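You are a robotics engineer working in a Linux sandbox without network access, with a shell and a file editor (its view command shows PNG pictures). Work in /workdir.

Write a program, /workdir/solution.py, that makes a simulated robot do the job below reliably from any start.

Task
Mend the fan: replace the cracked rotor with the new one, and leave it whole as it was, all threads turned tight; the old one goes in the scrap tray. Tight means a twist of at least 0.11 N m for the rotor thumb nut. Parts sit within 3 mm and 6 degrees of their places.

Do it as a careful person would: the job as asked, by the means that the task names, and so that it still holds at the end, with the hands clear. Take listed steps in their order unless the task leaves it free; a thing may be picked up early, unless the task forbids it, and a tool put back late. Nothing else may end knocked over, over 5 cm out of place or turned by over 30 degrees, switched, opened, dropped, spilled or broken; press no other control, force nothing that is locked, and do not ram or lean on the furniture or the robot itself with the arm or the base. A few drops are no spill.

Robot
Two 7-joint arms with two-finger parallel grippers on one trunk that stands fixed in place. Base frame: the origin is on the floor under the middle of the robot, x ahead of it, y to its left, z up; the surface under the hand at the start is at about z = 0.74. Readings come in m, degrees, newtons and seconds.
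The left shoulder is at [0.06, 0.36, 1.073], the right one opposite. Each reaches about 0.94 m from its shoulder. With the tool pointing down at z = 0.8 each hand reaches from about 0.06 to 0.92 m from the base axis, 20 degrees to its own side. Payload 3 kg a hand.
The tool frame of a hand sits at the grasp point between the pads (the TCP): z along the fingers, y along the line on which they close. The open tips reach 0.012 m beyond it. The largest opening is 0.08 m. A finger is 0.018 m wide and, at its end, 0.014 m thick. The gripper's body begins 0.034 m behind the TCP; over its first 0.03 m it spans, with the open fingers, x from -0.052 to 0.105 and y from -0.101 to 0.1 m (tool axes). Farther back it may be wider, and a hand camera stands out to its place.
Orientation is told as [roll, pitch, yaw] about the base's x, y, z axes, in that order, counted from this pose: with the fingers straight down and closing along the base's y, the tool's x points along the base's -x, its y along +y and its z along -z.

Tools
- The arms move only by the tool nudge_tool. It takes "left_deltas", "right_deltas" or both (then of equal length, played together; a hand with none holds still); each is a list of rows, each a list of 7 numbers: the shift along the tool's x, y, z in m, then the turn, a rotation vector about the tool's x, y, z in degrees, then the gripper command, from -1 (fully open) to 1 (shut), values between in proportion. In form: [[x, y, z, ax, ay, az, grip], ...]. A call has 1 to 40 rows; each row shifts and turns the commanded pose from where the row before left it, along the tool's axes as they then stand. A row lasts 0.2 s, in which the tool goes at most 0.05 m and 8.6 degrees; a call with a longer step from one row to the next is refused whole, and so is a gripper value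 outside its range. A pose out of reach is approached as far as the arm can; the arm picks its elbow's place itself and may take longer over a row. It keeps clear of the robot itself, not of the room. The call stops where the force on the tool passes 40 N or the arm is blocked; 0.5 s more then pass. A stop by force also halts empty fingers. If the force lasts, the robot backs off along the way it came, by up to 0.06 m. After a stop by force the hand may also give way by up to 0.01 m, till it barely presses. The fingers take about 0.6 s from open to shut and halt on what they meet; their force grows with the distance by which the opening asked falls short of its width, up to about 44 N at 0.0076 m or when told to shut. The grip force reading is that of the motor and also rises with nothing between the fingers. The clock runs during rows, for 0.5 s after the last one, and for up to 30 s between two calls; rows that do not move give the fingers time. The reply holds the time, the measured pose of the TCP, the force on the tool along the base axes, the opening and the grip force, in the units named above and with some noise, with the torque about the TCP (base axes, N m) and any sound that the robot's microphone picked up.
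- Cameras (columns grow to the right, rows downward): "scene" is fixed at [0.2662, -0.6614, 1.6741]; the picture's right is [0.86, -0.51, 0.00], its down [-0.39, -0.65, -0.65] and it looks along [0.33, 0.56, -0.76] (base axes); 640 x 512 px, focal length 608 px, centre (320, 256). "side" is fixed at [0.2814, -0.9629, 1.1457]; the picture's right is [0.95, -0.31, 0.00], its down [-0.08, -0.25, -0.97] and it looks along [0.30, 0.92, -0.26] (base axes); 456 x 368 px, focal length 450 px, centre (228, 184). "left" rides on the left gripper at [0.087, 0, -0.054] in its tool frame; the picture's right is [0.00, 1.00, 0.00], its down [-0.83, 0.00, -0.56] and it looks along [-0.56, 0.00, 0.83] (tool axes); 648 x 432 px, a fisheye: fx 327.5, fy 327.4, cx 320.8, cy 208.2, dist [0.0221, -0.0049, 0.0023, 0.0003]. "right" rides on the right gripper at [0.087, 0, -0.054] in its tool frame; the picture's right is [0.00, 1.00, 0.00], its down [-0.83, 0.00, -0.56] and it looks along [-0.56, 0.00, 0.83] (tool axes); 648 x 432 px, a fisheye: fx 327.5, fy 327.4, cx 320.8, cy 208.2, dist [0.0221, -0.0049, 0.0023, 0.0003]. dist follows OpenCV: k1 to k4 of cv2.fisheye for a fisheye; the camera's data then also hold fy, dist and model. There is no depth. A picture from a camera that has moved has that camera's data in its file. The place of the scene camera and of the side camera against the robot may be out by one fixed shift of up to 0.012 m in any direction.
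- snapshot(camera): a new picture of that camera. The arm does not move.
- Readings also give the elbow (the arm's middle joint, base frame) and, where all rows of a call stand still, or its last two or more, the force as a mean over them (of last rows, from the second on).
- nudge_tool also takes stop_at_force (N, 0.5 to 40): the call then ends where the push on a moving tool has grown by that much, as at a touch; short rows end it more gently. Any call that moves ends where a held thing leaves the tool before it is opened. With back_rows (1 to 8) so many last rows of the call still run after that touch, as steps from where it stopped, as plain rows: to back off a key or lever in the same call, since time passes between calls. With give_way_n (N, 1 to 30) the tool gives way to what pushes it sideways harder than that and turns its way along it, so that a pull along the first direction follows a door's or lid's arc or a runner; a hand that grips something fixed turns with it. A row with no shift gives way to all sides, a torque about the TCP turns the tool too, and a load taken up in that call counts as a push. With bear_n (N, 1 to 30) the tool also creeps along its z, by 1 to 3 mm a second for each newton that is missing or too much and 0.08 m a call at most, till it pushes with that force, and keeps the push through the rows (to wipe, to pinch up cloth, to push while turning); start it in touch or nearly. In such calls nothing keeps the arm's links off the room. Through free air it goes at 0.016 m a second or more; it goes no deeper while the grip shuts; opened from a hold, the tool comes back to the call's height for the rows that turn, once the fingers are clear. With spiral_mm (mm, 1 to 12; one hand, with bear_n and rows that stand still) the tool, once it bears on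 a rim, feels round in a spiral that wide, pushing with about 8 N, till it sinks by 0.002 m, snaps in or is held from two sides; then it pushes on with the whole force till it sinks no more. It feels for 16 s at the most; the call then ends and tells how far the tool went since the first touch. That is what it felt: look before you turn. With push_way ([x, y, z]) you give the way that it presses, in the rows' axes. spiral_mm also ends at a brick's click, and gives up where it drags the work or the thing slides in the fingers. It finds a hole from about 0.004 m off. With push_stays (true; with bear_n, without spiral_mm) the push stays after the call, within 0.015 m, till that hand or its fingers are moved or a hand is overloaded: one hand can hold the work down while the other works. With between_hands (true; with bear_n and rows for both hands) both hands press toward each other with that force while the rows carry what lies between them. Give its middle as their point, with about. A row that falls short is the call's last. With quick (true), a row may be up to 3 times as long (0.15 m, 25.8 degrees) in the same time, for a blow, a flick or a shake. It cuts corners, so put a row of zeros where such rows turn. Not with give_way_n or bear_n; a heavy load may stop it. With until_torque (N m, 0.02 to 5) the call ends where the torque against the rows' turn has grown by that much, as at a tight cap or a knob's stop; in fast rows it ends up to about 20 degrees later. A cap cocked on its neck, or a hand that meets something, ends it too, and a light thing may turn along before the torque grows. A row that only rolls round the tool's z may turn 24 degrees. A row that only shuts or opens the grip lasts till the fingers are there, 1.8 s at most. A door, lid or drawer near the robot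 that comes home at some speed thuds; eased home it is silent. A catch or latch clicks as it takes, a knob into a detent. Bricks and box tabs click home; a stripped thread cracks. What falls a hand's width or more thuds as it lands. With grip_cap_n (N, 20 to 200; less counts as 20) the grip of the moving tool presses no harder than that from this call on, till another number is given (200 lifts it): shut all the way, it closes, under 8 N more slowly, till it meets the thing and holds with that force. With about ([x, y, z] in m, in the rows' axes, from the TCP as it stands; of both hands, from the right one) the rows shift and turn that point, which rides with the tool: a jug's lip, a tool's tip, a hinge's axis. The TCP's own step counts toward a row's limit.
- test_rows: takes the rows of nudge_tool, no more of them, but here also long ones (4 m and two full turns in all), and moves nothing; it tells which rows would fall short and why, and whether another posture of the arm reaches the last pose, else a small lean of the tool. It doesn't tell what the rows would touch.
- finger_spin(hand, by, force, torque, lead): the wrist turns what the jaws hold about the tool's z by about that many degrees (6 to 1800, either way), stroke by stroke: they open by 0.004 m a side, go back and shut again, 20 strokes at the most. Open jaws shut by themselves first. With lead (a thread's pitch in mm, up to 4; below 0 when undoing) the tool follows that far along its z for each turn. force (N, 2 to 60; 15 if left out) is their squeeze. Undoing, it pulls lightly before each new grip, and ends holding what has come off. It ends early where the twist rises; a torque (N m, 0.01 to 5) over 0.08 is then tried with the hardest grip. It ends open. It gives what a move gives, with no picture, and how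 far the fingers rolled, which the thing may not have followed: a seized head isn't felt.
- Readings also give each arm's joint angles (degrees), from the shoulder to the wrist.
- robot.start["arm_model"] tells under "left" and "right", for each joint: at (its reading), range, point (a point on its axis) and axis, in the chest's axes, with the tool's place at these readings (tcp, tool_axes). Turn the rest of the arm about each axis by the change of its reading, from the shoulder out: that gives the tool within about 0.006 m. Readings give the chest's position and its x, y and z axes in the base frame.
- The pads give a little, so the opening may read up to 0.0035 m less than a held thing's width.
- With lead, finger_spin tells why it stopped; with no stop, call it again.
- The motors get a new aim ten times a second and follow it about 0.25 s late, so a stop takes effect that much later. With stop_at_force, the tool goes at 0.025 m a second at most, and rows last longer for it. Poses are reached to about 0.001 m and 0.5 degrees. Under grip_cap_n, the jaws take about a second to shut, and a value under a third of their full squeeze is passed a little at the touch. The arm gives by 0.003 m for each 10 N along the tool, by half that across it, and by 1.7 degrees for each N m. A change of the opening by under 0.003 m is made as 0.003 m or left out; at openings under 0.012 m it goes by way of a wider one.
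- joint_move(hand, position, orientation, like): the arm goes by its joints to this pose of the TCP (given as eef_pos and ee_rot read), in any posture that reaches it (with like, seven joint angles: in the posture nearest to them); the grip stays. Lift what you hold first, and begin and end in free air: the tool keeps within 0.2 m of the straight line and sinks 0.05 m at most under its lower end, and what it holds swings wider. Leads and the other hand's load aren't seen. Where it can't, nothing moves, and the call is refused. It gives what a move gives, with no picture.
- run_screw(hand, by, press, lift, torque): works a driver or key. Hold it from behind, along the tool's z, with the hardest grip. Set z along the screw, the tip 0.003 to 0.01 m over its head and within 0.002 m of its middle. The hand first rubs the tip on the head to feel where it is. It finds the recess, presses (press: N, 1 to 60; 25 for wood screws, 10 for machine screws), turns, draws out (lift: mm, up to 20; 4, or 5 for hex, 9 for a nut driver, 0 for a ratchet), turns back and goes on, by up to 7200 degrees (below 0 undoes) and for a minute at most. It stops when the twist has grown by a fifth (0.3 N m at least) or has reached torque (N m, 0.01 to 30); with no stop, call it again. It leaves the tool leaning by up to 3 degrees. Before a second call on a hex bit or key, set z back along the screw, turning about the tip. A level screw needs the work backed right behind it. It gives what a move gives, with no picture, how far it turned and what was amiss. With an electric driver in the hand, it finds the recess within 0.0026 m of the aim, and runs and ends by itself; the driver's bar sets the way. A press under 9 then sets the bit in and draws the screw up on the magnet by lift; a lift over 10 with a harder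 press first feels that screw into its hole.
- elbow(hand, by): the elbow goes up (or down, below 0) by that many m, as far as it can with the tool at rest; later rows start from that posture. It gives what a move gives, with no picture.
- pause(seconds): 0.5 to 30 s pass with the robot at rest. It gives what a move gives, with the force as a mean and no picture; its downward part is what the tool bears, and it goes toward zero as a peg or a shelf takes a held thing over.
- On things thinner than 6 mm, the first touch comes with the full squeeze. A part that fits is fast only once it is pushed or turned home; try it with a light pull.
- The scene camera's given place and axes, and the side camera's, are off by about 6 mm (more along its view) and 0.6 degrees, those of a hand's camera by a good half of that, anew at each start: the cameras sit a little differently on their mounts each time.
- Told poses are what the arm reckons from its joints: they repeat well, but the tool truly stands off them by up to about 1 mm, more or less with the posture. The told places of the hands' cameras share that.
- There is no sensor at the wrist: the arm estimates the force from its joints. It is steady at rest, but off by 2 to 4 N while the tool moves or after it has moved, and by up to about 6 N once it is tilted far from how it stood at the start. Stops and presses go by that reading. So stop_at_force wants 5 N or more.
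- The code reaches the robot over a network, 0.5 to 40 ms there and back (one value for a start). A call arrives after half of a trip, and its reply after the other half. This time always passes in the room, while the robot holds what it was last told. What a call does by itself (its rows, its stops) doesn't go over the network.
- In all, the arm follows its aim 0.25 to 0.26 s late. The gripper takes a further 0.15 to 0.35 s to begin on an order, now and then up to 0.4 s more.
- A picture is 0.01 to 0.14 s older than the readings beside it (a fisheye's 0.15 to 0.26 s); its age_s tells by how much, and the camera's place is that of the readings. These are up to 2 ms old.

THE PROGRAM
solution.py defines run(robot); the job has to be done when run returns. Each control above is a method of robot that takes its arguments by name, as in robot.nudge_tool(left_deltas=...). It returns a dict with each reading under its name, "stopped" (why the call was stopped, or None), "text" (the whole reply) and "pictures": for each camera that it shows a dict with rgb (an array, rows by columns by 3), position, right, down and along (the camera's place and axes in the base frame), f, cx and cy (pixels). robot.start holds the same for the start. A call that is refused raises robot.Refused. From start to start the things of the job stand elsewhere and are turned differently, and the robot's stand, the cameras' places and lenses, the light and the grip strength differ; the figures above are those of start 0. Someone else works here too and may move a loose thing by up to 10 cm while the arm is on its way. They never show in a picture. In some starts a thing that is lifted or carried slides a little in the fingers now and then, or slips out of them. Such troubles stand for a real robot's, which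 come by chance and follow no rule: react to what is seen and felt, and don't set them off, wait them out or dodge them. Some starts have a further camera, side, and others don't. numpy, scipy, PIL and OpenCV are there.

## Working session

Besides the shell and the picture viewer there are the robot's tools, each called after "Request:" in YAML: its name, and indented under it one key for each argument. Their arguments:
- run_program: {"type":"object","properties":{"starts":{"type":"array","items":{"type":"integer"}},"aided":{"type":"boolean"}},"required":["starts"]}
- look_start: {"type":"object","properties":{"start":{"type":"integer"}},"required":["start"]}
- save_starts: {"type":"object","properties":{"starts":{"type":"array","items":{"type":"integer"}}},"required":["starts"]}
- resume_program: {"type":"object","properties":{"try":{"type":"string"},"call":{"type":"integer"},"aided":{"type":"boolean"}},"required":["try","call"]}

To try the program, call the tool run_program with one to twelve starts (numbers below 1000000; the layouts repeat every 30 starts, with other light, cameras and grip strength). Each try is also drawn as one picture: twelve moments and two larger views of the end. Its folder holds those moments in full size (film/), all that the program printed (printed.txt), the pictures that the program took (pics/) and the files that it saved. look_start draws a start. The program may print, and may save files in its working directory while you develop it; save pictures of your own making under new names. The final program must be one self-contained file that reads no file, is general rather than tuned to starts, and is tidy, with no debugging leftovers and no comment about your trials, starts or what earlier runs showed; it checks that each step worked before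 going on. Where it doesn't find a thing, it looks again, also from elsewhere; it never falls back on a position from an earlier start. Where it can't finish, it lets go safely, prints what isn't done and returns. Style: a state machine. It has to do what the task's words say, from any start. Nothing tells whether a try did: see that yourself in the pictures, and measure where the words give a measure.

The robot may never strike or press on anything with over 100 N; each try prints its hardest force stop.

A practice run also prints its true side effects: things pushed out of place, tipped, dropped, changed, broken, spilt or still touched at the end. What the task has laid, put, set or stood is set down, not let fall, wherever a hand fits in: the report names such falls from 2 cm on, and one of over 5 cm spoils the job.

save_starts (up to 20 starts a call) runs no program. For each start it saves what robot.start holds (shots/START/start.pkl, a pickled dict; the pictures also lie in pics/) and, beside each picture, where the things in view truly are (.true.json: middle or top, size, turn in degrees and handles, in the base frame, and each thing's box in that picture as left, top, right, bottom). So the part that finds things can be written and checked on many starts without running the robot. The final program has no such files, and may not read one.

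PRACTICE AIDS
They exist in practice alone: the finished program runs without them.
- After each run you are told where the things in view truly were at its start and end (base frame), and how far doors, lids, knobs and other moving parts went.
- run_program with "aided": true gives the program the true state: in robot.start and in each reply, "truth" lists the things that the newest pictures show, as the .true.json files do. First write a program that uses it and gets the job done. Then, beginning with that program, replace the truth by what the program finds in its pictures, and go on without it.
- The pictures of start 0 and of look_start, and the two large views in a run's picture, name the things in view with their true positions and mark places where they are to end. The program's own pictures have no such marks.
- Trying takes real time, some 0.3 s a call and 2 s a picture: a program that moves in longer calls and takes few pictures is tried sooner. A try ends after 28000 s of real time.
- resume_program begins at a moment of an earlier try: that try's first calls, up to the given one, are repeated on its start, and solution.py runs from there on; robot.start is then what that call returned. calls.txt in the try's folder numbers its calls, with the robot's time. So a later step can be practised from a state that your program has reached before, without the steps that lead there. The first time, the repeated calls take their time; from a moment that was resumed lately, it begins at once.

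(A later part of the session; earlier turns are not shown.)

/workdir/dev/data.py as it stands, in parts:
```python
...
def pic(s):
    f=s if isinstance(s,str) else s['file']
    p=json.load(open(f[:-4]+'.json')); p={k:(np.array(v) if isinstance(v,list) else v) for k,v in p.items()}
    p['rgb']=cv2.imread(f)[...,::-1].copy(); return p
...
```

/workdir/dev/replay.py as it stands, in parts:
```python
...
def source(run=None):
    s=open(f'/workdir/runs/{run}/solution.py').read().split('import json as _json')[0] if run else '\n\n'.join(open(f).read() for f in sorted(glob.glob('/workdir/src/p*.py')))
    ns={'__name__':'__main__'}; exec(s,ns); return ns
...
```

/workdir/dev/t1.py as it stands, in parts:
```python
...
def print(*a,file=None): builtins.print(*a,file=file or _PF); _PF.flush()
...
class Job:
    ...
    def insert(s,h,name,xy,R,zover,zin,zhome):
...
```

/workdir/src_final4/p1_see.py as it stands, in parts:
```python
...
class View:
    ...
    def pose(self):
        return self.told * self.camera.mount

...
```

Request:
run_program:
  starts: [96,97,98,99,100,101,102,103,104,105,106,107]

```text
start 96: the program ran to its end; ended at 1069 s after 575 calls; force stops 0; side effects: none; picture: runs/054_start96/film.png
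truly, at the start (base frame, m): new rotor middle [0.659, 0.387, 0.757], turned -171.0 degrees; fan guard middle [0.51, 0.1, 0.912], turned -90.0 degrees; rotor thumb nut middle [0.51, 0.1, 0.904], turned -90.0 degrees; guard clip middle [0.51, 0.218, 0.897], turned -90.0 degrees; guard clip middle [0.51, -0.018, 0.897], turned -90.0 degrees; cracked rotor middle [0.51, 0.094, 0.877], turned -90.0 degrees; tfan scrap top [0.461, -0.164, 0.744], turned -81.0 degrees; leaflet middle [0.814, -0.173, 0.873], turned -94.0 degrees; table fan middle [0.51, 0.1, 0.823], turned -90.0 degrees; scrap tray middle [0.461, -0.164, 0.751], turned -81.0 degrees
truly, at the end (base frame, m): new rotor middle [0.506, 0.104, 0.877], turned 146.0 degrees; fan guard middle [0.511, 0.1, 0.912], turned -94.0 degrees; rotor thumb nut middle [0.511, 0.1, 0.904], turned -97.0 degrees; guard clip middle [0.521, 0.218, 0.897], turned -95.0 degrees; guard clip middle [0.502, -0.017, 0.897], turned -95.0 degrees; cracked rotor middle [0.461, -0.171, 0.761], turned -90.0 degrees; tfan scrap top [0.461, -0.164, 0.744], turned -81.0 degrees; scrap tray middle [0.461, -0.164, 0.751], turned -81.0 degrees; leaflet middle [0.814, -0.173, 0.873], turned -94.0 degrees
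The fan is mended.

start 97: the program ran to its end; ended at 1067 s after 572 calls; force stops 0; side effects: none; picture: runs/054_start97/film.png
truly, at the start (base frame, m): new rotor middle [0.506, 0.23, 0.757], turned 102.0 degrees; fan guard middle [0.46, -0.05, 0.912], turned -90.0 degrees; rotor thumb nut middle [0.46, -0.05, 0.904], turned -90.0 degrees; guard clip middle [0.46, 0.068, 0.897], turned -90.0 degrees; guard clip middle [0.46, -0.168, 0.897], turned -90.0 degrees; cracked rotor middle [0.46, -0.056, 0.877], turned -90.0 degrees; tfan scrap top [0.457, -0.361, 0.744], turned -125.0 degrees; table fan middle [0.46, -0.05, 0.823], turned -90.0 degrees; scrap tray middle [0.457, -0.361, 0.751], turned -125.0 degrees; leaflet middle [0.746, -0.357, 0.873], turned -93.0 degrees
truly, at the end (base frame, m): new rotor middle [0.456, -0.047, 0.877], turned 149.0 degrees; fan guard middle [0.461, -0.051, 0.912], turned -92.0 degrees; rotor thumb nut middle [0.461, -0.05, 0.904], turned -120.0 degrees; guard clip middle [0.465, 0.068, 0.897], turned -93.0 degrees; guard clip middle [0.458, -0.168, 0.897], turned -113.0 degrees; cracked rotor middle [0.456, -0.368, 0.761], turned -91.0 degrees; tfan scrap top [0.457, -0.361, 0.744], turned -125.0 degrees; scrap tray middle [0.457, -0.361, 0.751], turned -125.0 degrees; leaflet middle [0.746, -0.357, 0.873], turned -93.0 degrees
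The fan is mended.

start 98: the program ran to its end; ended at 1110 s after 584 calls; force stops 0; side effects: none; picture: runs/054_start98/film.png
truly, at the start (base frame, m): new rotor middle [0.494, 0.39, 0.757], turned -11.0 degrees; fan guard middle [0.46, 0.1, 0.912], turned -90.0 degrees; rotor thumb nut middle [0.46, 0.1, 0.904], turned -90.0 degrees; guard clip middle [0.46, 0.218, 0.897], turned -90.0 degrees; guard clip middle [0.46, -0.018, 0.897], turned -90.0 degrees; cracked rotor middle [0.46, 0.093, 0.877], turned -90.0 degrees; tfan scrap top [0.513, -0.212, 0.744], turned -110.0 degrees; leaflet middle [0.765, -0.108, 0.873], turned -88.0 degrees; table fan middle [0.46, 0.1, 0.823], turned -90.0 degrees; scrap tray middle [0.513, -0.212, 0.751], turned -110.0 degrees
truly, at the end (base frame, m): new rotor middle [0.469, 0.103, 0.877], turned 26.0 degrees; fan guard middle [0.463, 0.101, 0.912], turned -94.0 degrees; rotor thumb nut middle [0.462, 0.101, 0.904], turned -98.0 degrees; guard clip middle [0.471, 0.218, 0.897], turned -112.0 degrees; guard clip middle [0.454, -0.017, 0.897], turned -95.0 degrees; cracked rotor middle [0.512, -0.218, 0.761], turned -90.0 degrees; tfan scrap top [0.513, -0.212, 0.744], turned -110.0 degrees; scrap tray middle [0.513, -0.212, 0.751], turned -110.0 degrees
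Trouble trying to push the clips on: the left hand has lost its hold.
The fan is mended.

start 99: the program ran to its end; ended at 1080 s after 587 calls; force stops 0; side effects: none; picture: runs/054_start99/film.png
truly, at the start (base frame, m): new rotor middle [0.468, 0.464, 0.757], turned -137.0 degrees; fan guard middle [0.46, 0.1, 0.912], turned -90.0 degrees; rotor thumb nut middle [0.46, 0.1, 0.904], turned -90.0 degrees; guard clip middle [0.46, 0.218, 0.897], turned -90.0 degrees; guard clip middle [0.46, -0.018, 0.897], turned -90.0 degrees; cracked rotor middle [0.46, 0.093, 0.877], turned -90.0 degrees; tfan scrap top [0.39, -0.176, 0.744], turned -86.0 degrees; table fan middle [0.46, 0.1, 0.823], turned -90.0 degrees; scrap tray middle [0.39, -0.176, 0.751], turned -86.0 degrees
truly, at the end (base frame, m): new rotor middle [0.461, 0.094, 0.877], turned -93.0 degrees; fan guard middle [0.461, 0.101, 0.912], turned -93.0 degrees; rotor thumb nut middle [0.461, 0.101, 0.904], turned -95.0 degrees; guard clip middle [0.468, 0.218, 0.897], turned -93.0 degrees; guard clip middle [0.454, -0.017, 0.897], turned -89.0 degrees; cracked rotor middle [0.39, -0.186, 0.761], turned -90.0 degrees; tfan scrap top [0.39, -0.176, 0.744], turned -86.0 degrees; scrap tray middle [0.39, -0.176, 0.751], turned -86.0 degrees; leaflet middle [0.74, -0.21, 0.873], turned -95.0 degrees
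The fan is mended.

start 100: the program ran to its end; ended at 1102 s after 592 calls; force stops 0; side effects: none; picture: runs/054_start100/film.png
truly, at the start (base frame, m): new rotor middle [0.687, 0.239, 0.757], turned 107.0 degrees; fan guard middle [0.46, 0.05, 0.912], turned -90.0 degrees; rotor thumb nut middle [0.46, 0.05, 0.904], turned -90.0 degrees; guard clip middle [0.46, 0.168, 0.897], turned -90.0 degrees; guard clip middle [0.46, -0.068, 0.897], turned -90.0 degrees; cracked rotor middle [0.46, 0.044, 0.877], turned -90.0 degrees; tfan scrap top [0.483, -0.287, 0.744], turned -111.0 degrees; leaflet middle [0.779, -0.185, 0.873], turned -99.0 degrees; scrap tray middle [0.483, -0.287, 0.751], turned -111.0 degrees; table fan middle [0.46, 0.05, 0.823], turned -90.0 degrees
truly, at the end (base frame, m): new rotor middle [0.455, 0.054, 0.877], turned 148.0 degrees; fan guard middle [0.461, 0.051, 0.912], turned -92.0 degrees; rotor thumb nut middle [0.461, 0.051, 0.904], turned -94.0 degrees; guard clip middle [0.465, 0.169, 0.897], turned -91.0 degrees; guard clip middle [0.456, -0.067, 0.897], turned -92.0 degrees; cracked rotor middle [0.483, -0.293, 0.761], turned -89.0 degrees; tfan scrap top [0.483, -0.287, 0.744], turned -111.0 degrees; scrap tray middle [0.483, -0.287, 0.751], turned -111.0 degrees
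The fan is mended.

start 101: the program ran to its end; ended at 1066 s after 579 calls; force stops 0; side effects: none; picture: runs/054_start101/film.png
truly, at the start (base frame, m): new rotor middle [0.653, 0.33, 0.757], turned -73.0 degrees; fan guard middle [0.56, 0.0, 0.912], turned -90.0 degrees; rotor thumb nut middle [0.56, 0.0, 0.904], turned -90.0 degrees; guard clip middle [0.56, 0.118, 0.897], turned -90.0 degrees; guard clip middle [0.56, -0.118, 0.897], turned -90.0 degrees; cracked rotor middle [0.56, -0.006, 0.877], turned -90.0 degrees; tfan scrap top [0.57, -0.32, 0.744], turned -111.0 degrees; scrap tray middle [0.57, -0.32, 0.751], turned -111.0 degrees; table fan middle [0.56, 0.0, 0.823], turned -90.0 degrees; leaflet middle [0.84, -0.272, 0.873], turned -93.0 degrees
truly, at the end (base frame, m): new rotor middle [0.562, -0.006, 0.877], turned -92.0 degrees; fan guard middle [0.562, 0.0, 0.912], turned -92.0 degrees; rotor thumb nut middle [0.562, 0.0, 0.904], turned -117.0 degrees; guard clip middle [0.565, 0.118, 0.897], turned -91.0 degrees; guard clip middle [0.558, -0.118, 0.897], turned -91.0 degrees; cracked rotor middle [0.57, -0.327, 0.761], turned -89.0 degrees; tfan scrap top [0.57, -0.32, 0.744], turned -111.0 degrees; scrap tray middle [0.57, -0.32, 0.751], turned -111.0 degrees
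The fan is mended.

start 102: the program ran to its end; ended at 1050 s after 557 calls; force stops 0; side effects: none; picture: runs/054_start102/film.png
truly, at the start (base frame, m): new rotor middle [0.549, 0.297, 0.757], turned 127.0 degrees; fan guard middle [0.51, 0.0, 0.912], turned -90.0 degrees; rotor thumb nut middle [0.51, 0.0, 0.904], turned -90.0 degrees; guard clip middle [0.51, 0.118, 0.897], turned -90.0 degrees; guard clip middle [0.51, -0.118, 0.897], turned -90.0 degrees; cracked rotor middle [0.51, -0.006, 0.877], turned -90.0 degrees; tfan scrap top [0.422, -0.33, 0.744], turned -53.0 degrees; scrap tray middle [0.422, -0.33, 0.751], turned -53.0 degrees
truly, at the end (base frame, m): new rotor middle [0.506, 0.005, 0.877], turned 147.0 degrees; fan guard middle [0.511, 0.002, 0.912], turned -93.0 degrees; rotor thumb nut middle [0.511, 0.001, 0.904], turned -109.0 degrees; guard clip middle [0.518, 0.119, 0.897], turned -93.0 degrees; guard clip middle [0.504, -0.116, 0.897], turned -92.0 degrees; cracked rotor middle [0.421, -0.335, 0.761], turned -90.0 degrees; tfan scrap top [0.422, -0.33, 0.744], turned -53.0 degrees; scrap tray middle [0.422, -0.33, 0.751], turned -53.0 degrees; leaflet middle [0.775, -0.33, 0.873], turned -87.0 degrees
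The fan is mended.

start 103: the program ran to its end; ended at 1032 s after 561 calls; force stops 0; side effects: none; picture: runs/054_start103/film.png
truly, at the start (base frame, m): new rotor middle [0.521, 0.344, 0.757], turned -177.0 degrees; fan guard middle [0.56, 0.0, 0.912], turned -90.0 degrees; rotor thumb nut middle [0.56, 0.0, 0.904], turned -90.0 degrees; guard clip middle [0.56, 0.118, 0.897], turned -90.0 degrees; guard clip middle [0.56, -0.118, 0.897], turned -90.0 degrees; cracked rotor middle [0.56, -0.006, 0.877], turned -90.0 degrees; tfan scrap top [0.525, -0.294, 0.744], turned -60.0 degrees; scrap tray middle [0.525, -0.294, 0.751], turned -60.0 degrees; table fan middle [0.56, 0.0, 0.823], turned -90.0 degrees; leaflet middle [0.877, -0.398, 0.873], turned -93.0 degrees
truly, at the end (base frame, m): new rotor middle [0.556, 0.004, 0.877], turned 146.0 degrees; fan guard middle [0.562, 0.001, 0.912], turned -94.0 degrees; rotor thumb nut middle [0.562, 0.001, 0.904], turned -118.0 degrees; guard clip middle [0.57, 0.118, 0.897], turned -95.0 degrees; guard clip middle [0.553, -0.117, 0.897], turned -95.0 degrees; cracked rotor middle [0.525, -0.302, 0.761], turned -90.0 degrees; tfan scrap top [0.525, -0.294, 0.744], turned -60.0 degrees; scrap tray middle [0.525, -0.294, 0.751], turned -60.0 degrees; leaflet middle [0.877, -0.398, 0.873], turned -93.0 degrees
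The fan is mended.

start 104: the program ran to its end; ended at 1076 s after 580 calls; force stops 0; side effects: none; picture: runs/054_start104/film.png
truly, at the start (base frame, m): new rotor middle [0.639, 0.285, 0.757], turned -94.0 degrees; fan guard middle [0.56, 0.0, 0.912], turned -90.0 degrees; rotor thumb nut middle [0.56, 0.0, 0.904], turned -90.0 degrees; guard clip middle [0.56, 0.118, 0.897], turned -90.0 degrees; guard clip middle [0.56, -0.118, 0.897], turned -90.0 degrees; cracked rotor middle [0.56, -0.007, 0.877], turned -90.0 degrees; tfan scrap top [0.531, -0.291, 0.744], turned -73.0 degrees; table fan middle [0.56, 0.0, 0.823], turned -90.0 degrees; scrap tray middle [0.531, -0.291, 0.751], turned -73.0 degrees; leaflet middle [0.843, -0.315, 0.873], turned -84.0 degrees
truly, at the end (base frame, m): new rotor middle [0.561, -0.007, 0.877], turned -93.0 degrees; fan guard middle [0.561, 0.001, 0.912], turned -92.0 degrees; rotor thumb nut middle [0.562, 0.0, 0.904], turned -92.0 degrees; guard clip middle [0.565, 0.118, 0.897], turned -92.0 degrees; guard clip middle [0.558, -0.118, 0.897], turned -91.0 degrees; cracked rotor middle [0.532, -0.297, 0.761], turned -89.0 degrees; tfan scrap top [0.531, -0.291, 0.744], turned -73.0 degrees; scrap tray middle [0.531, -0.291, 0.751], turned -73.0 degrees; leaflet middle [0.843, -0.315, 0.873], turned -84.0 degrees
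The fan is mended.

start 105: the program ran to its end; ended at 1021 s after 546 calls; force stops 0; side effects: none; picture: runs/054_start105/film.png
truly, at the start (base frame, m): new rotor middle [0.585, 0.27, 0.757], turned 105.0 degrees; fan guard middle [0.51, -0.1, 0.912], turned -90.0 degrees; rotor thumb nut middle [0.51, -0.1, 0.904], turned -90.0 degrees; guard clip middle [0.51, 0.018, 0.897], turned -90.0 degrees; guard clip middle [0.51, -0.218, 0.897], turned -90.0 degrees; cracked rotor middle [0.51, -0.106, 0.877], turned -90.0 degrees; tfan scrap top [0.554, -0.357, 0.744], turned -83.0 degrees; table fan middle [0.51, -0.1, 0.823], turned -90.0 degrees; scrap tray middle [0.554, -0.357, 0.751], turned -83.0 degrees; leaflet middle [0.801, -0.337, 0.873], turned -95.0 degrees
truly, at the end (base frame, m): new rotor middle [0.506, -0.097, 0.877], turned 148.0 degrees; fan guard middle [0.511, -0.1, 0.912], turned -92.0 degrees; rotor thumb nut middle [0.511, -0.1, 0.904], turned -110.0 degrees; guard clip middle [0.516, 0.018, 0.897], turned -91.0 degrees; guard clip middle [0.506, -0.218, 0.897], turned -92.0 degrees; cracked rotor middle [0.554, -0.365, 0.761], turned -90.0 degrees; tfan scrap top [0.554, -0.357, 0.744], turned -83.0 degrees; scrap tray middle [0.554, -0.357, 0.751], turned -83.0 degrees; leaflet middle [0.801, -0.337, 0.873], turned -95.0 degrees
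The fan is mended.

start 106: the program ran to its end; ended at 1064 s after 595 calls; force stops 0; side effects: none; picture: runs/054_start106/film.png
truly, at the start (base frame, m): new rotor middle [0.485, 0.269, 0.757], turned -11.0 degrees; fan guard middle [0.56, 0.0, 0.912], turned -90.0 degrees; rotor thumb nut middle [0.56, 0.0, 0.904], turned -90.0 degrees; guard clip middle [0.56, 0.118, 0.897], turned -90.0 degrees; guard clip middle [0.56, -0.118, 0.897], turned -90.0 degrees; cracked rotor middle [0.56, -0.006, 0.877], turned -90.0 degrees; tfan scrap top [0.467, -0.265, 0.744], turned -86.0 degrees; scrap tray middle [0.467, -0.265, 0.751], turned -86.0 degrees; table fan middle [0.56, 0.0, 0.823], turned -90.0 degrees
truly, at the end (base frame, m): new rotor middle [0.569, 0.002, 0.877], turned 29.0 degrees; fan guard middle [0.562, -0.001, 0.912], turned -91.0 degrees; rotor thumb nut middle [0.563, 0.0, 0.904], turned -136.0 degrees; guard clip middle [0.565, 0.118, 0.897], turned -93.0 degrees; guard clip middle [0.561, -0.118, 0.897], turned -90.0 degrees; cracked rotor middle [0.469, -0.272, 0.761], turned -90.0 degrees; tfan scrap top [0.467, -0.265, 0.744], turned -86.0 degrees; scrap tray middle [0.467, -0.265, 0.751], turned -86.0 degrees
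The fan is mended.

start 107: the program ran to its end; ended at 1035 s after 557 calls; force stops 0; side effects: none; picture: runs/054_start107/film.png
truly, at the start (base frame, m): new rotor middle [0.498, 0.309, 0.757], turned 79.0 degrees; fan guard middle [0.46, 0.0, 0.912], turned -90.0 degrees; rotor thumb nut middle [0.46, 0.0, 0.904], turned -90.0 degrees; guard clip middle [0.46, 0.118, 0.897], turned -90.0 degrees; guard clip middle [0.46, -0.118, 0.897], turned -90.0 degrees; cracked rotor middle [0.46, -0.006, 0.877], turned -90.0 degrees; tfan scrap top [0.444, -0.275, 0.744], turned -84.0 degrees; leaflet middle [0.747, -0.39, 0.873], turned -83.0 degrees; scrap tray middle [0.444, -0.275, 0.751], turned -84.0 degrees; table fan middle [0.46, 0.0, 0.823], turned -90.0 degrees
truly, at the end (base frame, m): new rotor middle [0.468, 0.003, 0.877], turned 26.0 degrees; fan guard middle [0.462, 0.001, 0.912], turned -93.0 degrees; rotor thumb nut middle [0.461, 0.0, 0.904], turned -142.0 degrees; guard clip middle [0.469, 0.118, 0.897], turned -96.0 degrees; guard clip middle [0.454, -0.117, 0.897], turned -93.0 degrees; cracked rotor middle [0.446, -0.281, 0.761], turned -90.0 degrees; tfan scrap top [0.444, -0.275, 0.744], turned -84.0 degrees; leaflet middle [0.747, -0.39, 0.873], turned -83.0 degrees; scrap tray middle [0.444, -0.275, 0.751], turned -84.0 degrees
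The fan is mended.
```

View /workdir/runs/054_start98/film.png

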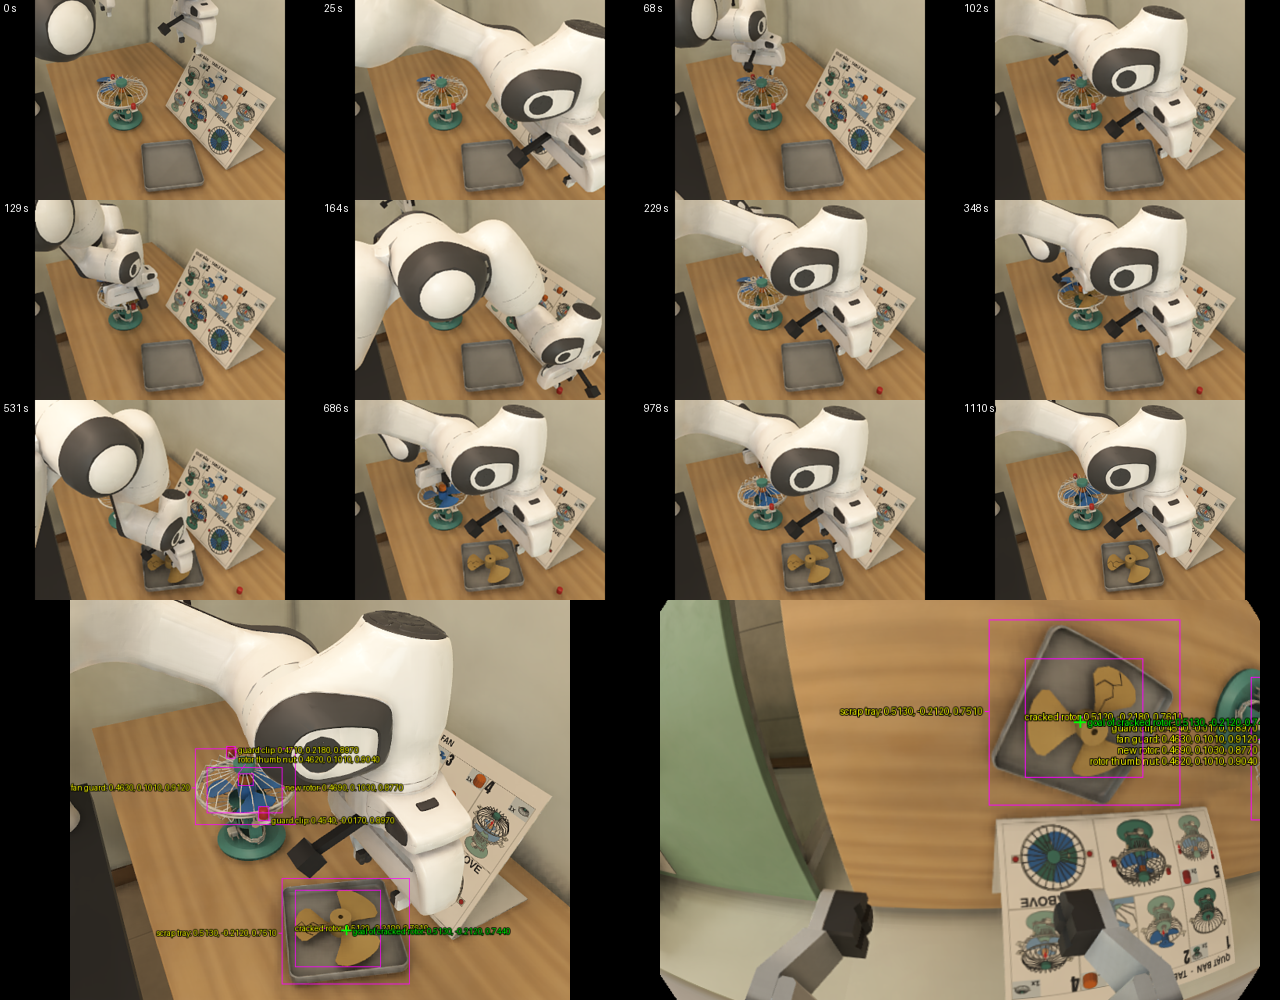

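```bash
cd /workdir; md5sum solution.py
```

```text
bef8a290a67fe75fee9c408da632b1c3  solution.py
```

Request:
run_program:
  starts: [108,109,110,111,112,113,114,115,116,117,120,208]

```text
start 108: the program ran to its end; ended at 1090 s after 605 calls; force stops 0; side effects: none; picture: runs/055_start108/film.png
truly, at the start (base frame, m): new rotor middle [0.507, 0.291, 0.757], turned -92.0 degrees; fan guard middle [0.46, 0.0, 0.912], turned -90.0 degrees; rotor thumb nut middle [0.46, 0.0, 0.904], turned -90.0 degrees; guard clip middle [0.46, 0.118, 0.897], turned -90.0 degrees; guard clip middle [0.46, -0.118, 0.897], turned -90.0 degrees; cracked rotor middle [0.46, -0.007, 0.877], turned -90.0 degrees; tfan scrap top [0.448, -0.331, 0.744], turned -94.0 degrees; scrap tray middle [0.448, -0.331, 0.751], turned -94.0 degrees; leaflet middle [0.801, -0.308, 0.873], turned -88.0 degrees; table fan middle [0.46, 0.0, 0.823], turned -90.0 degrees
truly, at the end (base frame, m): new rotor middle [0.462, -0.008, 0.877], turned -91.0 degrees; fan guard middle [0.463, -0.002, 0.912], turned -92.0 degrees; rotor thumb nut middle [0.463, -0.001, 0.904], turned -112.0 degrees; guard clip middle [0.466, 0.116, 0.897], turned -92.0 degrees; guard clip middle [0.459, -0.119, 0.897], turned -93.0 degrees; cracked rotor middle [0.45, -0.34, 0.761], turned -90.0 degrees; tfan scrap top [0.448, -0.331, 0.744], turned -94.0 degrees; scrap tray middle [0.448, -0.331, 0.751], turned -94.0 degrees; leaflet middle [0.801, -0.308, 0.873], turned -88.0 degrees
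The fan is mended.

start 109: the program ran to its end; ended at 1114 s after 591 calls; force stops 0; side effects: none; picture: runs/055_start109/film.png
truly, at the start (base frame, m): new rotor middle [0.39, 0.264, 0.757], turned 90.0 degrees; fan guard middle [0.46, 0.0, 0.912], turned -90.0 degrees; rotor thumb nut middle [0.46, 0.0, 0.904], turned -90.0 degrees; guard clip middle [0.46, 0.118, 0.897], turned -90.0 degrees; guard clip middle [0.46, -0.118, 0.897], turned -90.0 degrees; cracked rotor middle [0.46, -0.006, 0.877], turned -90.0 degrees; tfan scrap top [0.442, -0.312, 0.744], turned -106.0 degrees; scrap tray middle [0.442, -0.312, 0.751], turned -106.0 degrees; table fan middle [0.46, 0.0, 0.823], turned -90.0 degrees; leaflet middle [0.773, -0.267, 0.873], turned -81.0 degrees
truly, at the end (base frame, m): new rotor middle [0.456, 0.005, 0.877], turned 147.0 degrees; fan guard middle [0.461, 0.002, 0.912], turned -93.0 degrees; rotor thumb nut middle [0.462, 0.001, 0.904], turned -96.0 degrees; guard clip middle [0.469, 0.119, 0.897], turned -94.0 degrees; guard clip middle [0.455, -0.117, 0.897], turned -94.0 degrees; cracked rotor middle [0.441, -0.319, 0.761], turned -90.0 degrees; tfan scrap top [0.442, -0.312, 0.744], turned -106.0 degrees; scrap tray middle [0.442, -0.312, 0.751], turned -106.0 degrees; leaflet middle [0.773, -0.267, 0.873], turned -81.0 degrees
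Trouble trying to put the new rotor on: the left hand has lost its hold.
The fan is mended.

start 110: the program ran to its end; ended at 1064 s after 567 calls; force stops 0; side effects: none; picture: runs/055_start110/film.png
truly, at the start (base frame, m): new rotor middle [0.617, 0.342, 0.757], turned -16.0 degrees; fan guard middle [0.56, 0.0, 0.912], turned -90.0 degrees; rotor thumb nut middle [0.56, 0.0, 0.904], turned -90.0 degrees; guard clip middle [0.56, 0.118, 0.897], turned -90.0 degrees; guard clip middle [0.56, -0.118, 0.897], turned -90.0 degrees; cracked rotor middle [0.56, -0.007, 0.877], turned -90.0 degrees; tfan scrap top [0.57, -0.306, 0.744], turned -76.0 degrees; scrap tray middle [0.57, -0.306, 0.751], turned -76.0 degrees; leaflet middle [0.816, -0.183, 0.873], turned -90.0 degrees; table fan middle [0.56, 0.0, 0.823], turned -90.0 degrees
truly, at the end (base frame, m): new rotor middle [0.569, 0.002, 0.877], turned 26.0 degrees; fan guard middle [0.563, 0.0, 0.912], turned -94.0 degrees; rotor thumb nut middle [0.563, 0.0, 0.904], turned -97.0 degrees; guard clip middle [0.571, 0.117, 0.897], turned -94.0 degrees; guard clip middle [0.555, -0.118, 0.897], turned -93.0 degrees; cracked rotor middle [0.57, -0.315, 0.761], turned -90.0 degrees; tfan scrap top [0.57, -0.306, 0.744], turned -76.0 degrees; scrap tray middle [0.57, -0.306, 0.751], turned -76.0 degrees
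The fan is mended.

start 111: the program ran to its end; ended at 1064 s after 582 calls; force stops 0; side effects: none; picture: runs/055_start111/film.png
truly, at the start (base frame, m): new rotor middle [0.598, 0.25, 0.757], turned -67.0 degrees; fan guard middle [0.51, -0.05, 0.912], turned -90.0 degrees; rotor thumb nut middle [0.51, -0.05, 0.904], turned -90.0 degrees; guard clip middle [0.51, 0.068, 0.897], turned -90.0 degrees; guard clip middle [0.51, -0.168, 0.897], turned -90.0 degrees; cracked rotor middle [0.51, -0.057, 0.877], turned -90.0 degrees; tfan scrap top [0.519, -0.341, 0.744], turned -92.0 degrees; table fan middle [0.51, -0.05, 0.823], turned -90.0 degrees; scrap tray middle [0.519, -0.341, 0.751], turned -92.0 degrees
truly, at the end (base frame, m): new rotor middle [0.512, -0.056, 0.877], turned -93.0 degrees; fan guard middle [0.513, -0.05, 0.912], turned -93.0 degrees; rotor thumb nut middle [0.512, -0.05, 0.904], turned -94.0 degrees; guard clip middle [0.519, 0.068, 0.897], turned -96.0 degrees; guard clip middle [0.506, -0.168, 0.897], turned -94.0 degrees; cracked rotor middle [0.519, -0.347, 0.761], turned -90.0 degrees; tfan scrap top [0.519, -0.341, 0.744], turned -92.0 degrees; scrap tray middle [0.519, -0.341, 0.751], turned -92.0 degrees; leaflet middle [0.795, -0.423, 0.873], turned -87.0 degrees
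The fan is mended.

start 112: the program ran to its end; ended at 1134 s after 571 calls; force stops 0; side effects: none; picture: runs/055_start112/film.png
truly, at the start (base frame, m): new rotor middle [0.647, 0.33, 0.757], turned 132.0 degrees; fan guard middle [0.61, 0.05, 0.912], turned -90.0 degrees; rotor thumb nut middle [0.61, 0.05, 0.904], turned -90.0 degrees; guard clip middle [0.61, 0.168, 0.897], turned -90.0 degrees; guard clip middle [0.61, -0.068, 0.897], turned -90.0 degrees; cracked rotor middle [0.61, 0.044, 0.877], turned -90.0 degrees; tfan scrap top [0.546, -0.273, 0.744], turned -96.0 degrees; table fan middle [0.61, 0.05, 0.823], turned -90.0 degrees; scrap tray middle [0.546, -0.273, 0.751], turned -96.0 degrees; leaflet middle [0.916, -0.247, 0.873], turned -92.0 degrees
truly, at the end (base frame, m): new rotor middle [0.606, 0.053, 0.877], turned 147.0 degrees; fan guard middle [0.611, 0.05, 0.912], turned -94.0 degrees; rotor thumb nut middle [0.611, 0.05, 0.904], turned 154.0 degrees; guard clip middle [0.619, 0.168, 0.897], turned -93.0 degrees; guard clip middle [0.603, -0.068, 0.897], turned -93.0 degrees; cracked rotor middle [0.547, -0.279, 0.761], turned -91.0 degrees; tfan scrap top [0.546, -0.273, 0.744], turned -96.0 degrees; scrap tray middle [0.546, -0.273, 0.751], turned -96.0 degrees
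The fan is mended.

start 113: the program ran to its end; ended at 1146 s after 639 calls; force stops 0; side effects: none; picture: runs/055_start113/film.png
truly, at the start (base frame, m): new rotor middle [0.55, 0.297, 0.757], turned 77.0 degrees; fan guard middle [0.46, 0.0, 0.912], turned -90.0 degrees; rotor thumb nut middle [0.46, 0.0, 0.904], turned -90.0 degrees; guard clip middle [0.46, 0.118, 0.897], turned -90.0 degrees; guard clip middle [0.46, -0.118, 0.897], turned -90.0 degrees; cracked rotor middle [0.46, -0.006, 0.877], turned -90.0 degrees; tfan scrap top [0.517, -0.275, 0.744], turned -89.0 degrees; leaflet middle [0.786, -0.215, 0.873], turned -87.0 degrees; scrap tray middle [0.517, -0.275, 0.751], turned -89.0 degrees; table fan middle [0.46, 0.0, 0.823], turned -90.0 degrees
truly, at the end (base frame, m): new rotor middle [0.468, 0.003, 0.877], turned 26.0 degrees; fan guard middle [0.461, -0.001, 0.912], turned -94.0 degrees; rotor thumb nut middle [0.462, 0.0, 0.904], turned -124.0 degrees; guard clip middle [0.47, 0.117, 0.897], turned -94.0 degrees; guard clip middle [0.453, -0.118, 0.897], turned -94.0 degrees; cracked rotor middle [0.519, -0.283, 0.761], turned -84.0 degrees; tfan scrap top [0.517, -0.275, 0.744], turned -89.0 degrees; scrap tray middle [0.517, -0.275, 0.751], turned -89.0 degrees
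Trouble trying to put the new rotor on: the left hand has lost its hold.
The fan is mended.

start 114: the program ran to its end; ended at 1014 s after 533 calls; force stops 0; side effects: none; picture: runs/055_start114/film.png
truly, at the start (base frame, m): new rotor middle [0.451, 0.254, 0.757], turned -78.0 degrees; fan guard middle [0.51, 0.0, 0.912], turned -90.0 degrees; rotor thumb nut middle [0.51, 0.0, 0.904], turned -90.0 degrees; guard clip middle [0.51, 0.118, 0.897], turned -90.0 degrees; guard clip middle [0.51, -0.118, 0.897], turned -90.0 degrees; cracked rotor middle [0.51, -0.006, 0.877], turned -90.0 degrees; tfan scrap top [0.498, -0.304, 0.744], turned -73.0 degrees; table fan middle [0.51, 0.0, 0.823], turned -90.0 degrees; leaflet middle [0.813, -0.397, 0.873], turned -84.0 degrees; scrap tray middle [0.498, -0.304, 0.751], turned -73.0 degrees
truly, at the end (base frame, m): new rotor middle [0.51, -0.006, 0.877], turned -102.0 degrees; fan guard middle [0.513, 0.001, 0.912], turned -103.0 degrees; rotor thumb nut middle [0.512, 0.0, 0.904], turned -102.0 degrees; guard clip middle [0.538, 0.115, 0.897], turned -106.0 degrees; guard clip middle [0.486, -0.115, 0.897], turned -104.0 degrees; cracked rotor middle [0.499, -0.313, 0.761], turned -91.0 degrees; tfan scrap top [0.498, -0.304, 0.744], turned -73.0 degrees; scrap tray middle [0.498, -0.304, 0.751], turned -73.0 degrees; leaflet middle [0.813, -0.397, 0.873], turned -84.0 degrees
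The fan is mended.

start 115: the program ran to its end; ended at 1047 s after 583 calls; force stops 0; side effects: none; picture: runs/055_start115/film.png
truly, at the start (base frame, m): new rotor middle [0.651, 0.424, 0.757], turned -29.0 degrees; fan guard middle [0.51, 0.05, 0.912], turned -90.0 degrees; rotor thumb nut middle [0.51, 0.05, 0.904], turned -90.0 degrees; guard clip middle [0.51, 0.168, 0.897], turned -90.0 degrees; guard clip middle [0.51, -0.068, 0.897], turned -90.0 degrees; cracked rotor middle [0.51, 0.044, 0.877], turned -90.0 degrees; tfan scrap top [0.482, -0.269, 0.744], turned -81.0 degrees; leaflet middle [0.817, -0.167, 0.873], turned -85.0 degrees; scrap tray middle [0.482, -0.269, 0.751], turned -81.0 degrees; table fan middle [0.51, 0.05, 0.823], turned -90.0 degrees
truly, at the end (base frame, m): new rotor middle [0.517, 0.052, 0.877], turned 28.0 degrees; fan guard middle [0.511, 0.049, 0.912], turned -92.0 degrees; rotor thumb nut middle [0.512, 0.049, 0.904], turned -148.0 degrees; guard clip middle [0.516, 0.167, 0.897], turned -92.0 degrees; guard clip middle [0.507, -0.069, 0.897], turned -69.0 degrees; cracked rotor middle [0.483, -0.276, 0.761], turned -90.0 degrees; tfan scrap top [0.482, -0.269, 0.744], turned -81.0 degrees; scrap tray middle [0.482, -0.269, 0.751], turned -81.0 degrees
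The fan is mended.

start 116: the program ran to its end; ended at 1068 s after 576 calls; force stops 0; side effects: none; picture: runs/055_start116/film.png
truly, at the start (base frame, m): new rotor middle [0.473, 0.329, 0.757], turned -92.0 degrees; fan guard middle [0.46, 0.0, 0.912], turned -90.0 degrees; rotor thumb nut middle [0.46, 0.0, 0.904], turned -90.0 degrees; guard clip middle [0.46, 0.118, 0.897], turned -90.0 degrees; guard clip middle [0.46, -0.118, 0.897], turned -90.0 degrees; cracked rotor middle [0.46, -0.007, 0.877], turned -90.0 degrees; tfan scrap top [0.473, -0.331, 0.744], turned -107.0 degrees; table fan middle [0.46, 0.0, 0.823], turned -90.0 degrees; scrap tray middle [0.473, -0.331, 0.751], turned -107.0 degrees; leaflet middle [0.799, -0.371, 0.873], turned -95.0 degrees
truly, at the end (base frame, m): new rotor middle [0.46, -0.007, 0.877], turned -93.0 degrees; fan guard middle [0.46, 0.0, 0.912], turned -94.0 degrees; rotor thumb nut middle [0.46, 0.0, 0.904], turned -121.0 degrees; guard clip middle [0.468, 0.118, 0.897], turned -94.0 degrees; guard clip middle [0.453, -0.118, 0.897], turned -114.0 degrees; cracked rotor middle [0.474, -0.337, 0.761], turned -90.0 degrees; tfan scrap top [0.473, -0.331, 0.744], turned -107.0 degrees; scrap tray middle [0.473, -0.331, 0.751], turned -107.0 degrees; leaflet middle [0.799, -0.371, 0.873], turned -95.0 degrees
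The fan is mended.

start 117: the program ran to its end; ended at 1033 s after 559 calls; force stops 0; side effects: none; picture: runs/055_start117/film.png
truly, at the start (base frame, m): new rotor middle [0.515, 0.218, 0.757], turned -15.0 degrees; fan guard middle [0.51, -0.1, 0.912], turned -90.0 degrees; rotor thumb nut middle [0.51, -0.1, 0.904], turned -90.0 degrees; guard clip middle [0.51, 0.018, 0.897], turned -90.0 degrees; guard clip middle [0.51, -0.218, 0.897], turned -90.0 degrees; cracked rotor middle [0.51, -0.107, 0.877], turned -90.0 degrees; tfan scrap top [0.481, -0.371, 0.744], turned -75.0 degrees; scrap tray middle [0.481, -0.371, 0.751], turned -75.0 degrees; table fan middle [0.51, -0.1, 0.823], turned -90.0 degrees
truly, at the end (base frame, m): new rotor middle [0.517, -0.097, 0.877], turned 27.0 degrees; fan guard middle [0.511, -0.099, 0.912], turned -93.0 degrees; rotor thumb nut middle [0.511, -0.1, 0.904], turned -110.0 degrees; guard clip middle [0.519, 0.018, 0.897], turned -95.0 degrees; guard clip middle [0.504, -0.218, 0.897], turned -118.0 degrees; cracked rotor middle [0.481, -0.376, 0.761], turned -89.0 degrees; tfan scrap top [0.481, -0.371, 0.744], turned -75.0 degrees; scrap tray middle [0.481, -0.371, 0.751], turned -75.0 degrees; leaflet middle [0.816, -0.501, 0.873], turned -79.0 degrees
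The fan is mended.

start 120: the program ran to its end; ended at 1089 s after 580 calls; force stops 0; side effects: none; picture: runs/055_start120/film.png
truly, at the start (base frame, m): new rotor middle [0.675, 0.339, 0.757], turned -151.0 degrees; fan guard middle [0.51, 0.05, 0.912], turned -90.0 degrees; rotor thumb nut middle [0.51, 0.05, 0.904], turned -90.0 degrees; guard clip middle [0.51, 0.168, 0.897], turned -90.0 degrees; guard clip middle [0.51, -0.068, 0.897], turned -90.0 degrees; cracked rotor middle [0.51, 0.044, 0.877], turned -90.0 degrees; tfan scrap top [0.465, -0.232, 0.744], turned -119.0 degrees; scrap tray middle [0.465, -0.232, 0.751], turned -119.0 degrees; table fan middle [0.51, 0.05, 0.823], turned -90.0 degrees; leaflet middle [0.798, -0.358, 0.873], turned -93.0 degrees
truly, at the end (base frame, m): new rotor middle [0.514, 0.043, 0.877], turned -94.0 degrees; fan guard middle [0.515, 0.049, 0.912], turned -94.0 degrees; rotor thumb nut middle [0.514, 0.05, 0.904], turned -137.0 degrees; guard clip middle [0.522, 0.168, 0.897], turned -96.0 degrees; guard clip middle [0.506, -0.068, 0.897], turned -49.0 degrees; cracked rotor middle [0.466, -0.242, 0.761], turned -91.0 degrees; tfan scrap top [0.465, -0.232, 0.744], turned -119.0 degrees; scrap tray middle [0.465, -0.232, 0.751], turned -119.0 degrees; leaflet middle [0.798, -0.358, 0.873], turned -93.0 degrees
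The fan is mended.

start 208: the program ran to its end; ended at 1100 s after 587 calls; force stops 0; side effects: none; picture: runs/055_start208/film.png
truly, at the start (base frame, m): new rotor middle [0.733, 0.352, 0.757], turned 145.0 degrees; fan guard middle [0.76, 0.0, 0.912], turned -90.0 degrees; rotor thumb nut middle [0.76, 0.0, 0.904], turned -90.0 degrees; guard clip middle [0.76, 0.118, 0.897], turned -90.0 degrees; guard clip middle [0.76, -0.118, 0.897], turned -90.0 degrees; cracked rotor middle [0.76, -0.006, 0.877], turned -90.0 degrees; tfan scrap top [0.734, -0.315, 0.744], turned -92.0 degrees
truly, at the end (base frame, m): new rotor middle [0.757, 0.004, 0.877], turned 147.0 degrees; fan guard middle [0.762, 0.0, 0.912], turned -93.0 degrees; rotor thumb nut middle [0.762, 0.001, 0.904], turned -96.0 degrees; guard clip middle [0.768, 0.118, 0.897], turned -93.0 degrees; guard clip middle [0.755, -0.117, 0.897], turned -117.0 degrees; cracked rotor middle [0.731, -0.321, 0.761], turned -98.0 degrees; tfan scrap top [0.734, -0.315, 0.744], turned -92.0 degrees; scrap tray middle [0.734, -0.315, 0.751], turned -92.0 degrees
The fan is mended.
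```

```bash
cd /workdir; python - <<'E'
import json,glob,os
for run in ['052_start16','052_start7']+[os.path.basename(d) for d in sorted(glob.glob('runs/047_start*'))]:
    last=None; out=[]
    for l in open(f'runs/{run}/log.jsonl'):
        r=json.loads(l)
        for t in r.get('truth') or []:
            if t['name']=='table fan': fy=t['centre'][1]
        if r['n']==0: fy=[t for t in r['truth'] if t['name']=='fan guard'][0]['centre'][1]
        for t in r.get('truth') or []:
            if t['name']=='guard clip' and t['centre'][1]<fy and 'right_ee_rot' in r:
                held=r['right_gripper_width']<0.02 and abs(r['right_eef_pos'][0]-t['centre'][0])+abs(r['right_eef_pos'][1]-t['centre'][1])<0.01
                v=('H',round((t['yaw']+90-r['right_ee_rot'][2]+90+180)%360-180)) if held else ('F',round(t['yaw']))
                if last is None or v[0]!=last[0] or abs(v[1]-last[1])>3: out.append(f"{r['n']}{v[0]}{v[1]}"+('' if held else f"@{t['centre'][0]:.2f},{t['centre'][1]:.2f}")); last=v
    print(run,' '.join(out)[:210])
E
grep -n "finger_spin" runs/055_start114/calls.txt | cut -c1-170; grep -n "finger_spin" runs/055_start115/calls.txt | cut -c1-170
```

```text
052_start16 0F-90@0.56,-0.12 75H0 85F-165@0.67,-0.25 494H0 500H-30 548F-118@0.56,-0.12
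052_start7 0F-90@0.46,-0.17 91H0 102F-120@0.54,-0.59 515F-126@0.51,-0.63 547H54 606F-38@0.46,-0.17
047_start82 0F-90@0.61,-0.07 79H0 87H-30 89F-120@0.68,-0.48 440H-29 495F-120@0.60,-0.07
047_start83 0F-90@0.46,-0.12 87H0 97F-90@0.50,-0.49 432H1 475F-92@0.45,-0.12
047_start84 0F-90@0.51,-0.12 79H-1 89F-166@0.62,-0.49 428H-1 487F-93@0.51,-0.12
047_start85 0F-90@0.51,-0.07 79H0 91F-120@0.67,-0.44 422H0 465F-94@0.50,-0.07
047_start86 0F-90@0.46,-0.12 83H1 93F-179@0.61,-0.47 438H0 479F-93@0.46,-0.12
047_start87 0F-90@0.51,-0.22 79H0 89F-119@0.60,-0.56 411H1 436H15 451F-76@0.51,-0.22
047_start90 0F-90@0.51,-0.07 81H0 91F-180@0.60,-0.42 396H-1 454F-95@0.50,-0.07
047_start91 0F-90@0.56,-0.07 81H1 92F-134@0.63,-0.48 407H1 412H28 446H24 449F-69@0.56,-0.07
047_start92 0F-90@0.51,-0.17 77H0 82H-25 87F170@0.62,-0.51 407H-26 446H-22 451F-113@0.51,-0.17
047_start93 0F-90@0.51,-0.07 75H0 85F-165@0.65,-0.19
047_start94 0F-90@0.46,-0.07 90H-1 100F-91@0.47,-0.50 438H-1 494H-5 497F-98@0.45,-0.07
047_start95 0F-90@0.56,-0.02 77H0 81H25 87F-64@0.48,-0.43 432H24 472F-67@0.56,-0.02
170:170 311.5 s finger_spin
174:174 374.9 s finger_spin
179:179 437.4 s finger_spin
299:299 636.7 s finger_spin
305:305 689.8 s finger_spin
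311:311 747.2 s finger_spin
178:178 318.8 s finger_spin
184:184 383.1 s finger_spin
190:190 446.7 s finger_spin
317:317 645.5 s finger_spin
323:323 699.4 s finger_spin
329:329 758.2 s finger_spin
```

```bash
cd /workdir && cat > /tmp/y114.py <<'E'
import sys; sys.path.insert(0,'/workdir/dev')
from replay import *
g=source(); run='055_start114'
calls=[l.split() for l in open(f'/workdir/runs/{run}/calls.txt') if 'snapshot' in l]
files=[f for f in sorted(glob.glob(f'/workdir/runs/{run}/pics/*.png'),key=lambda f:int(f.split('/')[-1].split('_')[0])) if '/000_' not in f]
fan=g['make_fan'](); out=[]; cam=g['Camera']()
for c,f in zip(calls,files):
    p=pic(f); n=int(c[0])
    if not(160<n<400) or np.hypot(p['position'][0]-0.51,p['position'][1])>0.13: continue
    v=g['View'](p,cam); pose,s=g['best'](g['fit_resting'](fan.shape,g['upright']((0.511,0),g['RIM'],y),[v]) for y in (0,-6,-12))
    out.append(f'{n}:{pose.yaw:.1f}({s:.1f})')
print(len(calls),len(files),' '.join(out))
E
python /tmp/y114.py 2>&1 | tail -3; sed -n 296,345p runs/055_start114/calls.txt | awk '{printf "%s:%s:%s ",$1,$2,substr($4,1,3)}'
```

```text
122 122 161:0.0(0.6) 163:0.1(0.6) 166:0.1(0.5) 169:0.1(0.6) 172:0.1(0.6) 176:0.1(0.5) 198:-0.1(0.6) 201:-0.2(0.6) 204:-0.0(0.4) 208:-0.0(0.4) 251:0.2(0.4) 257:0.2(0.5) 262:0.1(0.6) 288:0.0(0.5) 296:-0.0(0.5) 298:-0.0(0.5) 301:-0.0(0.5) 307:0.1(0.6) 313:-10.7(0.4) 316:-10.4(0.6) 322:-10.4(0.5) 325:-10.4(0.5) 328:-13.1(0.5) 355:-13.2(0.4) 361:-13.5(0.2) 366:-12.9(0.2) 392:-13.4(0.2) 395:1.8(0.2) 398:4.1(0.2)
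296:593.2:sna 297:594.4:nud 298:594.4:sna 299:636.7:fin 300:638.0:nud 301:638.0:sna 302:645.4:nud 303:646.2:nud 304:646.9:nud 305:689.8:fin 306:691.1:nud 307:691.2:sna 308:696.5:nud 309:697.3:nud 310:698.0:nud 311:747.2:fin 312:748.3:nud 313:748.4:sna 314:752.1:nud 315:753.1:nud 316:753.1:sna 317:754.2:nud 318:755.0:nud 319:755.9:nud 320:757.5:nud 321:758.5:nud 322:758.5:sna 323:759.4:nud 324:760.3:nud 325:760.4:sna 326:761.3:nud 327:762.2:nud 328:762.3:sna 329:763.4:nud 330:764.5:nud 331:765.9:nud 332:769.3:nud 333:770.2:nud 334:770.3:sna 335:772.5:nud 336:773.4:nud 337:773.4:sna 338:777.0:nud 339:778.0:nud 340:778.0:sna 341:785.7:nud 342:786.7:nud 343:786.7:sna 344:789.8:nud 345:790.7:nud 
```

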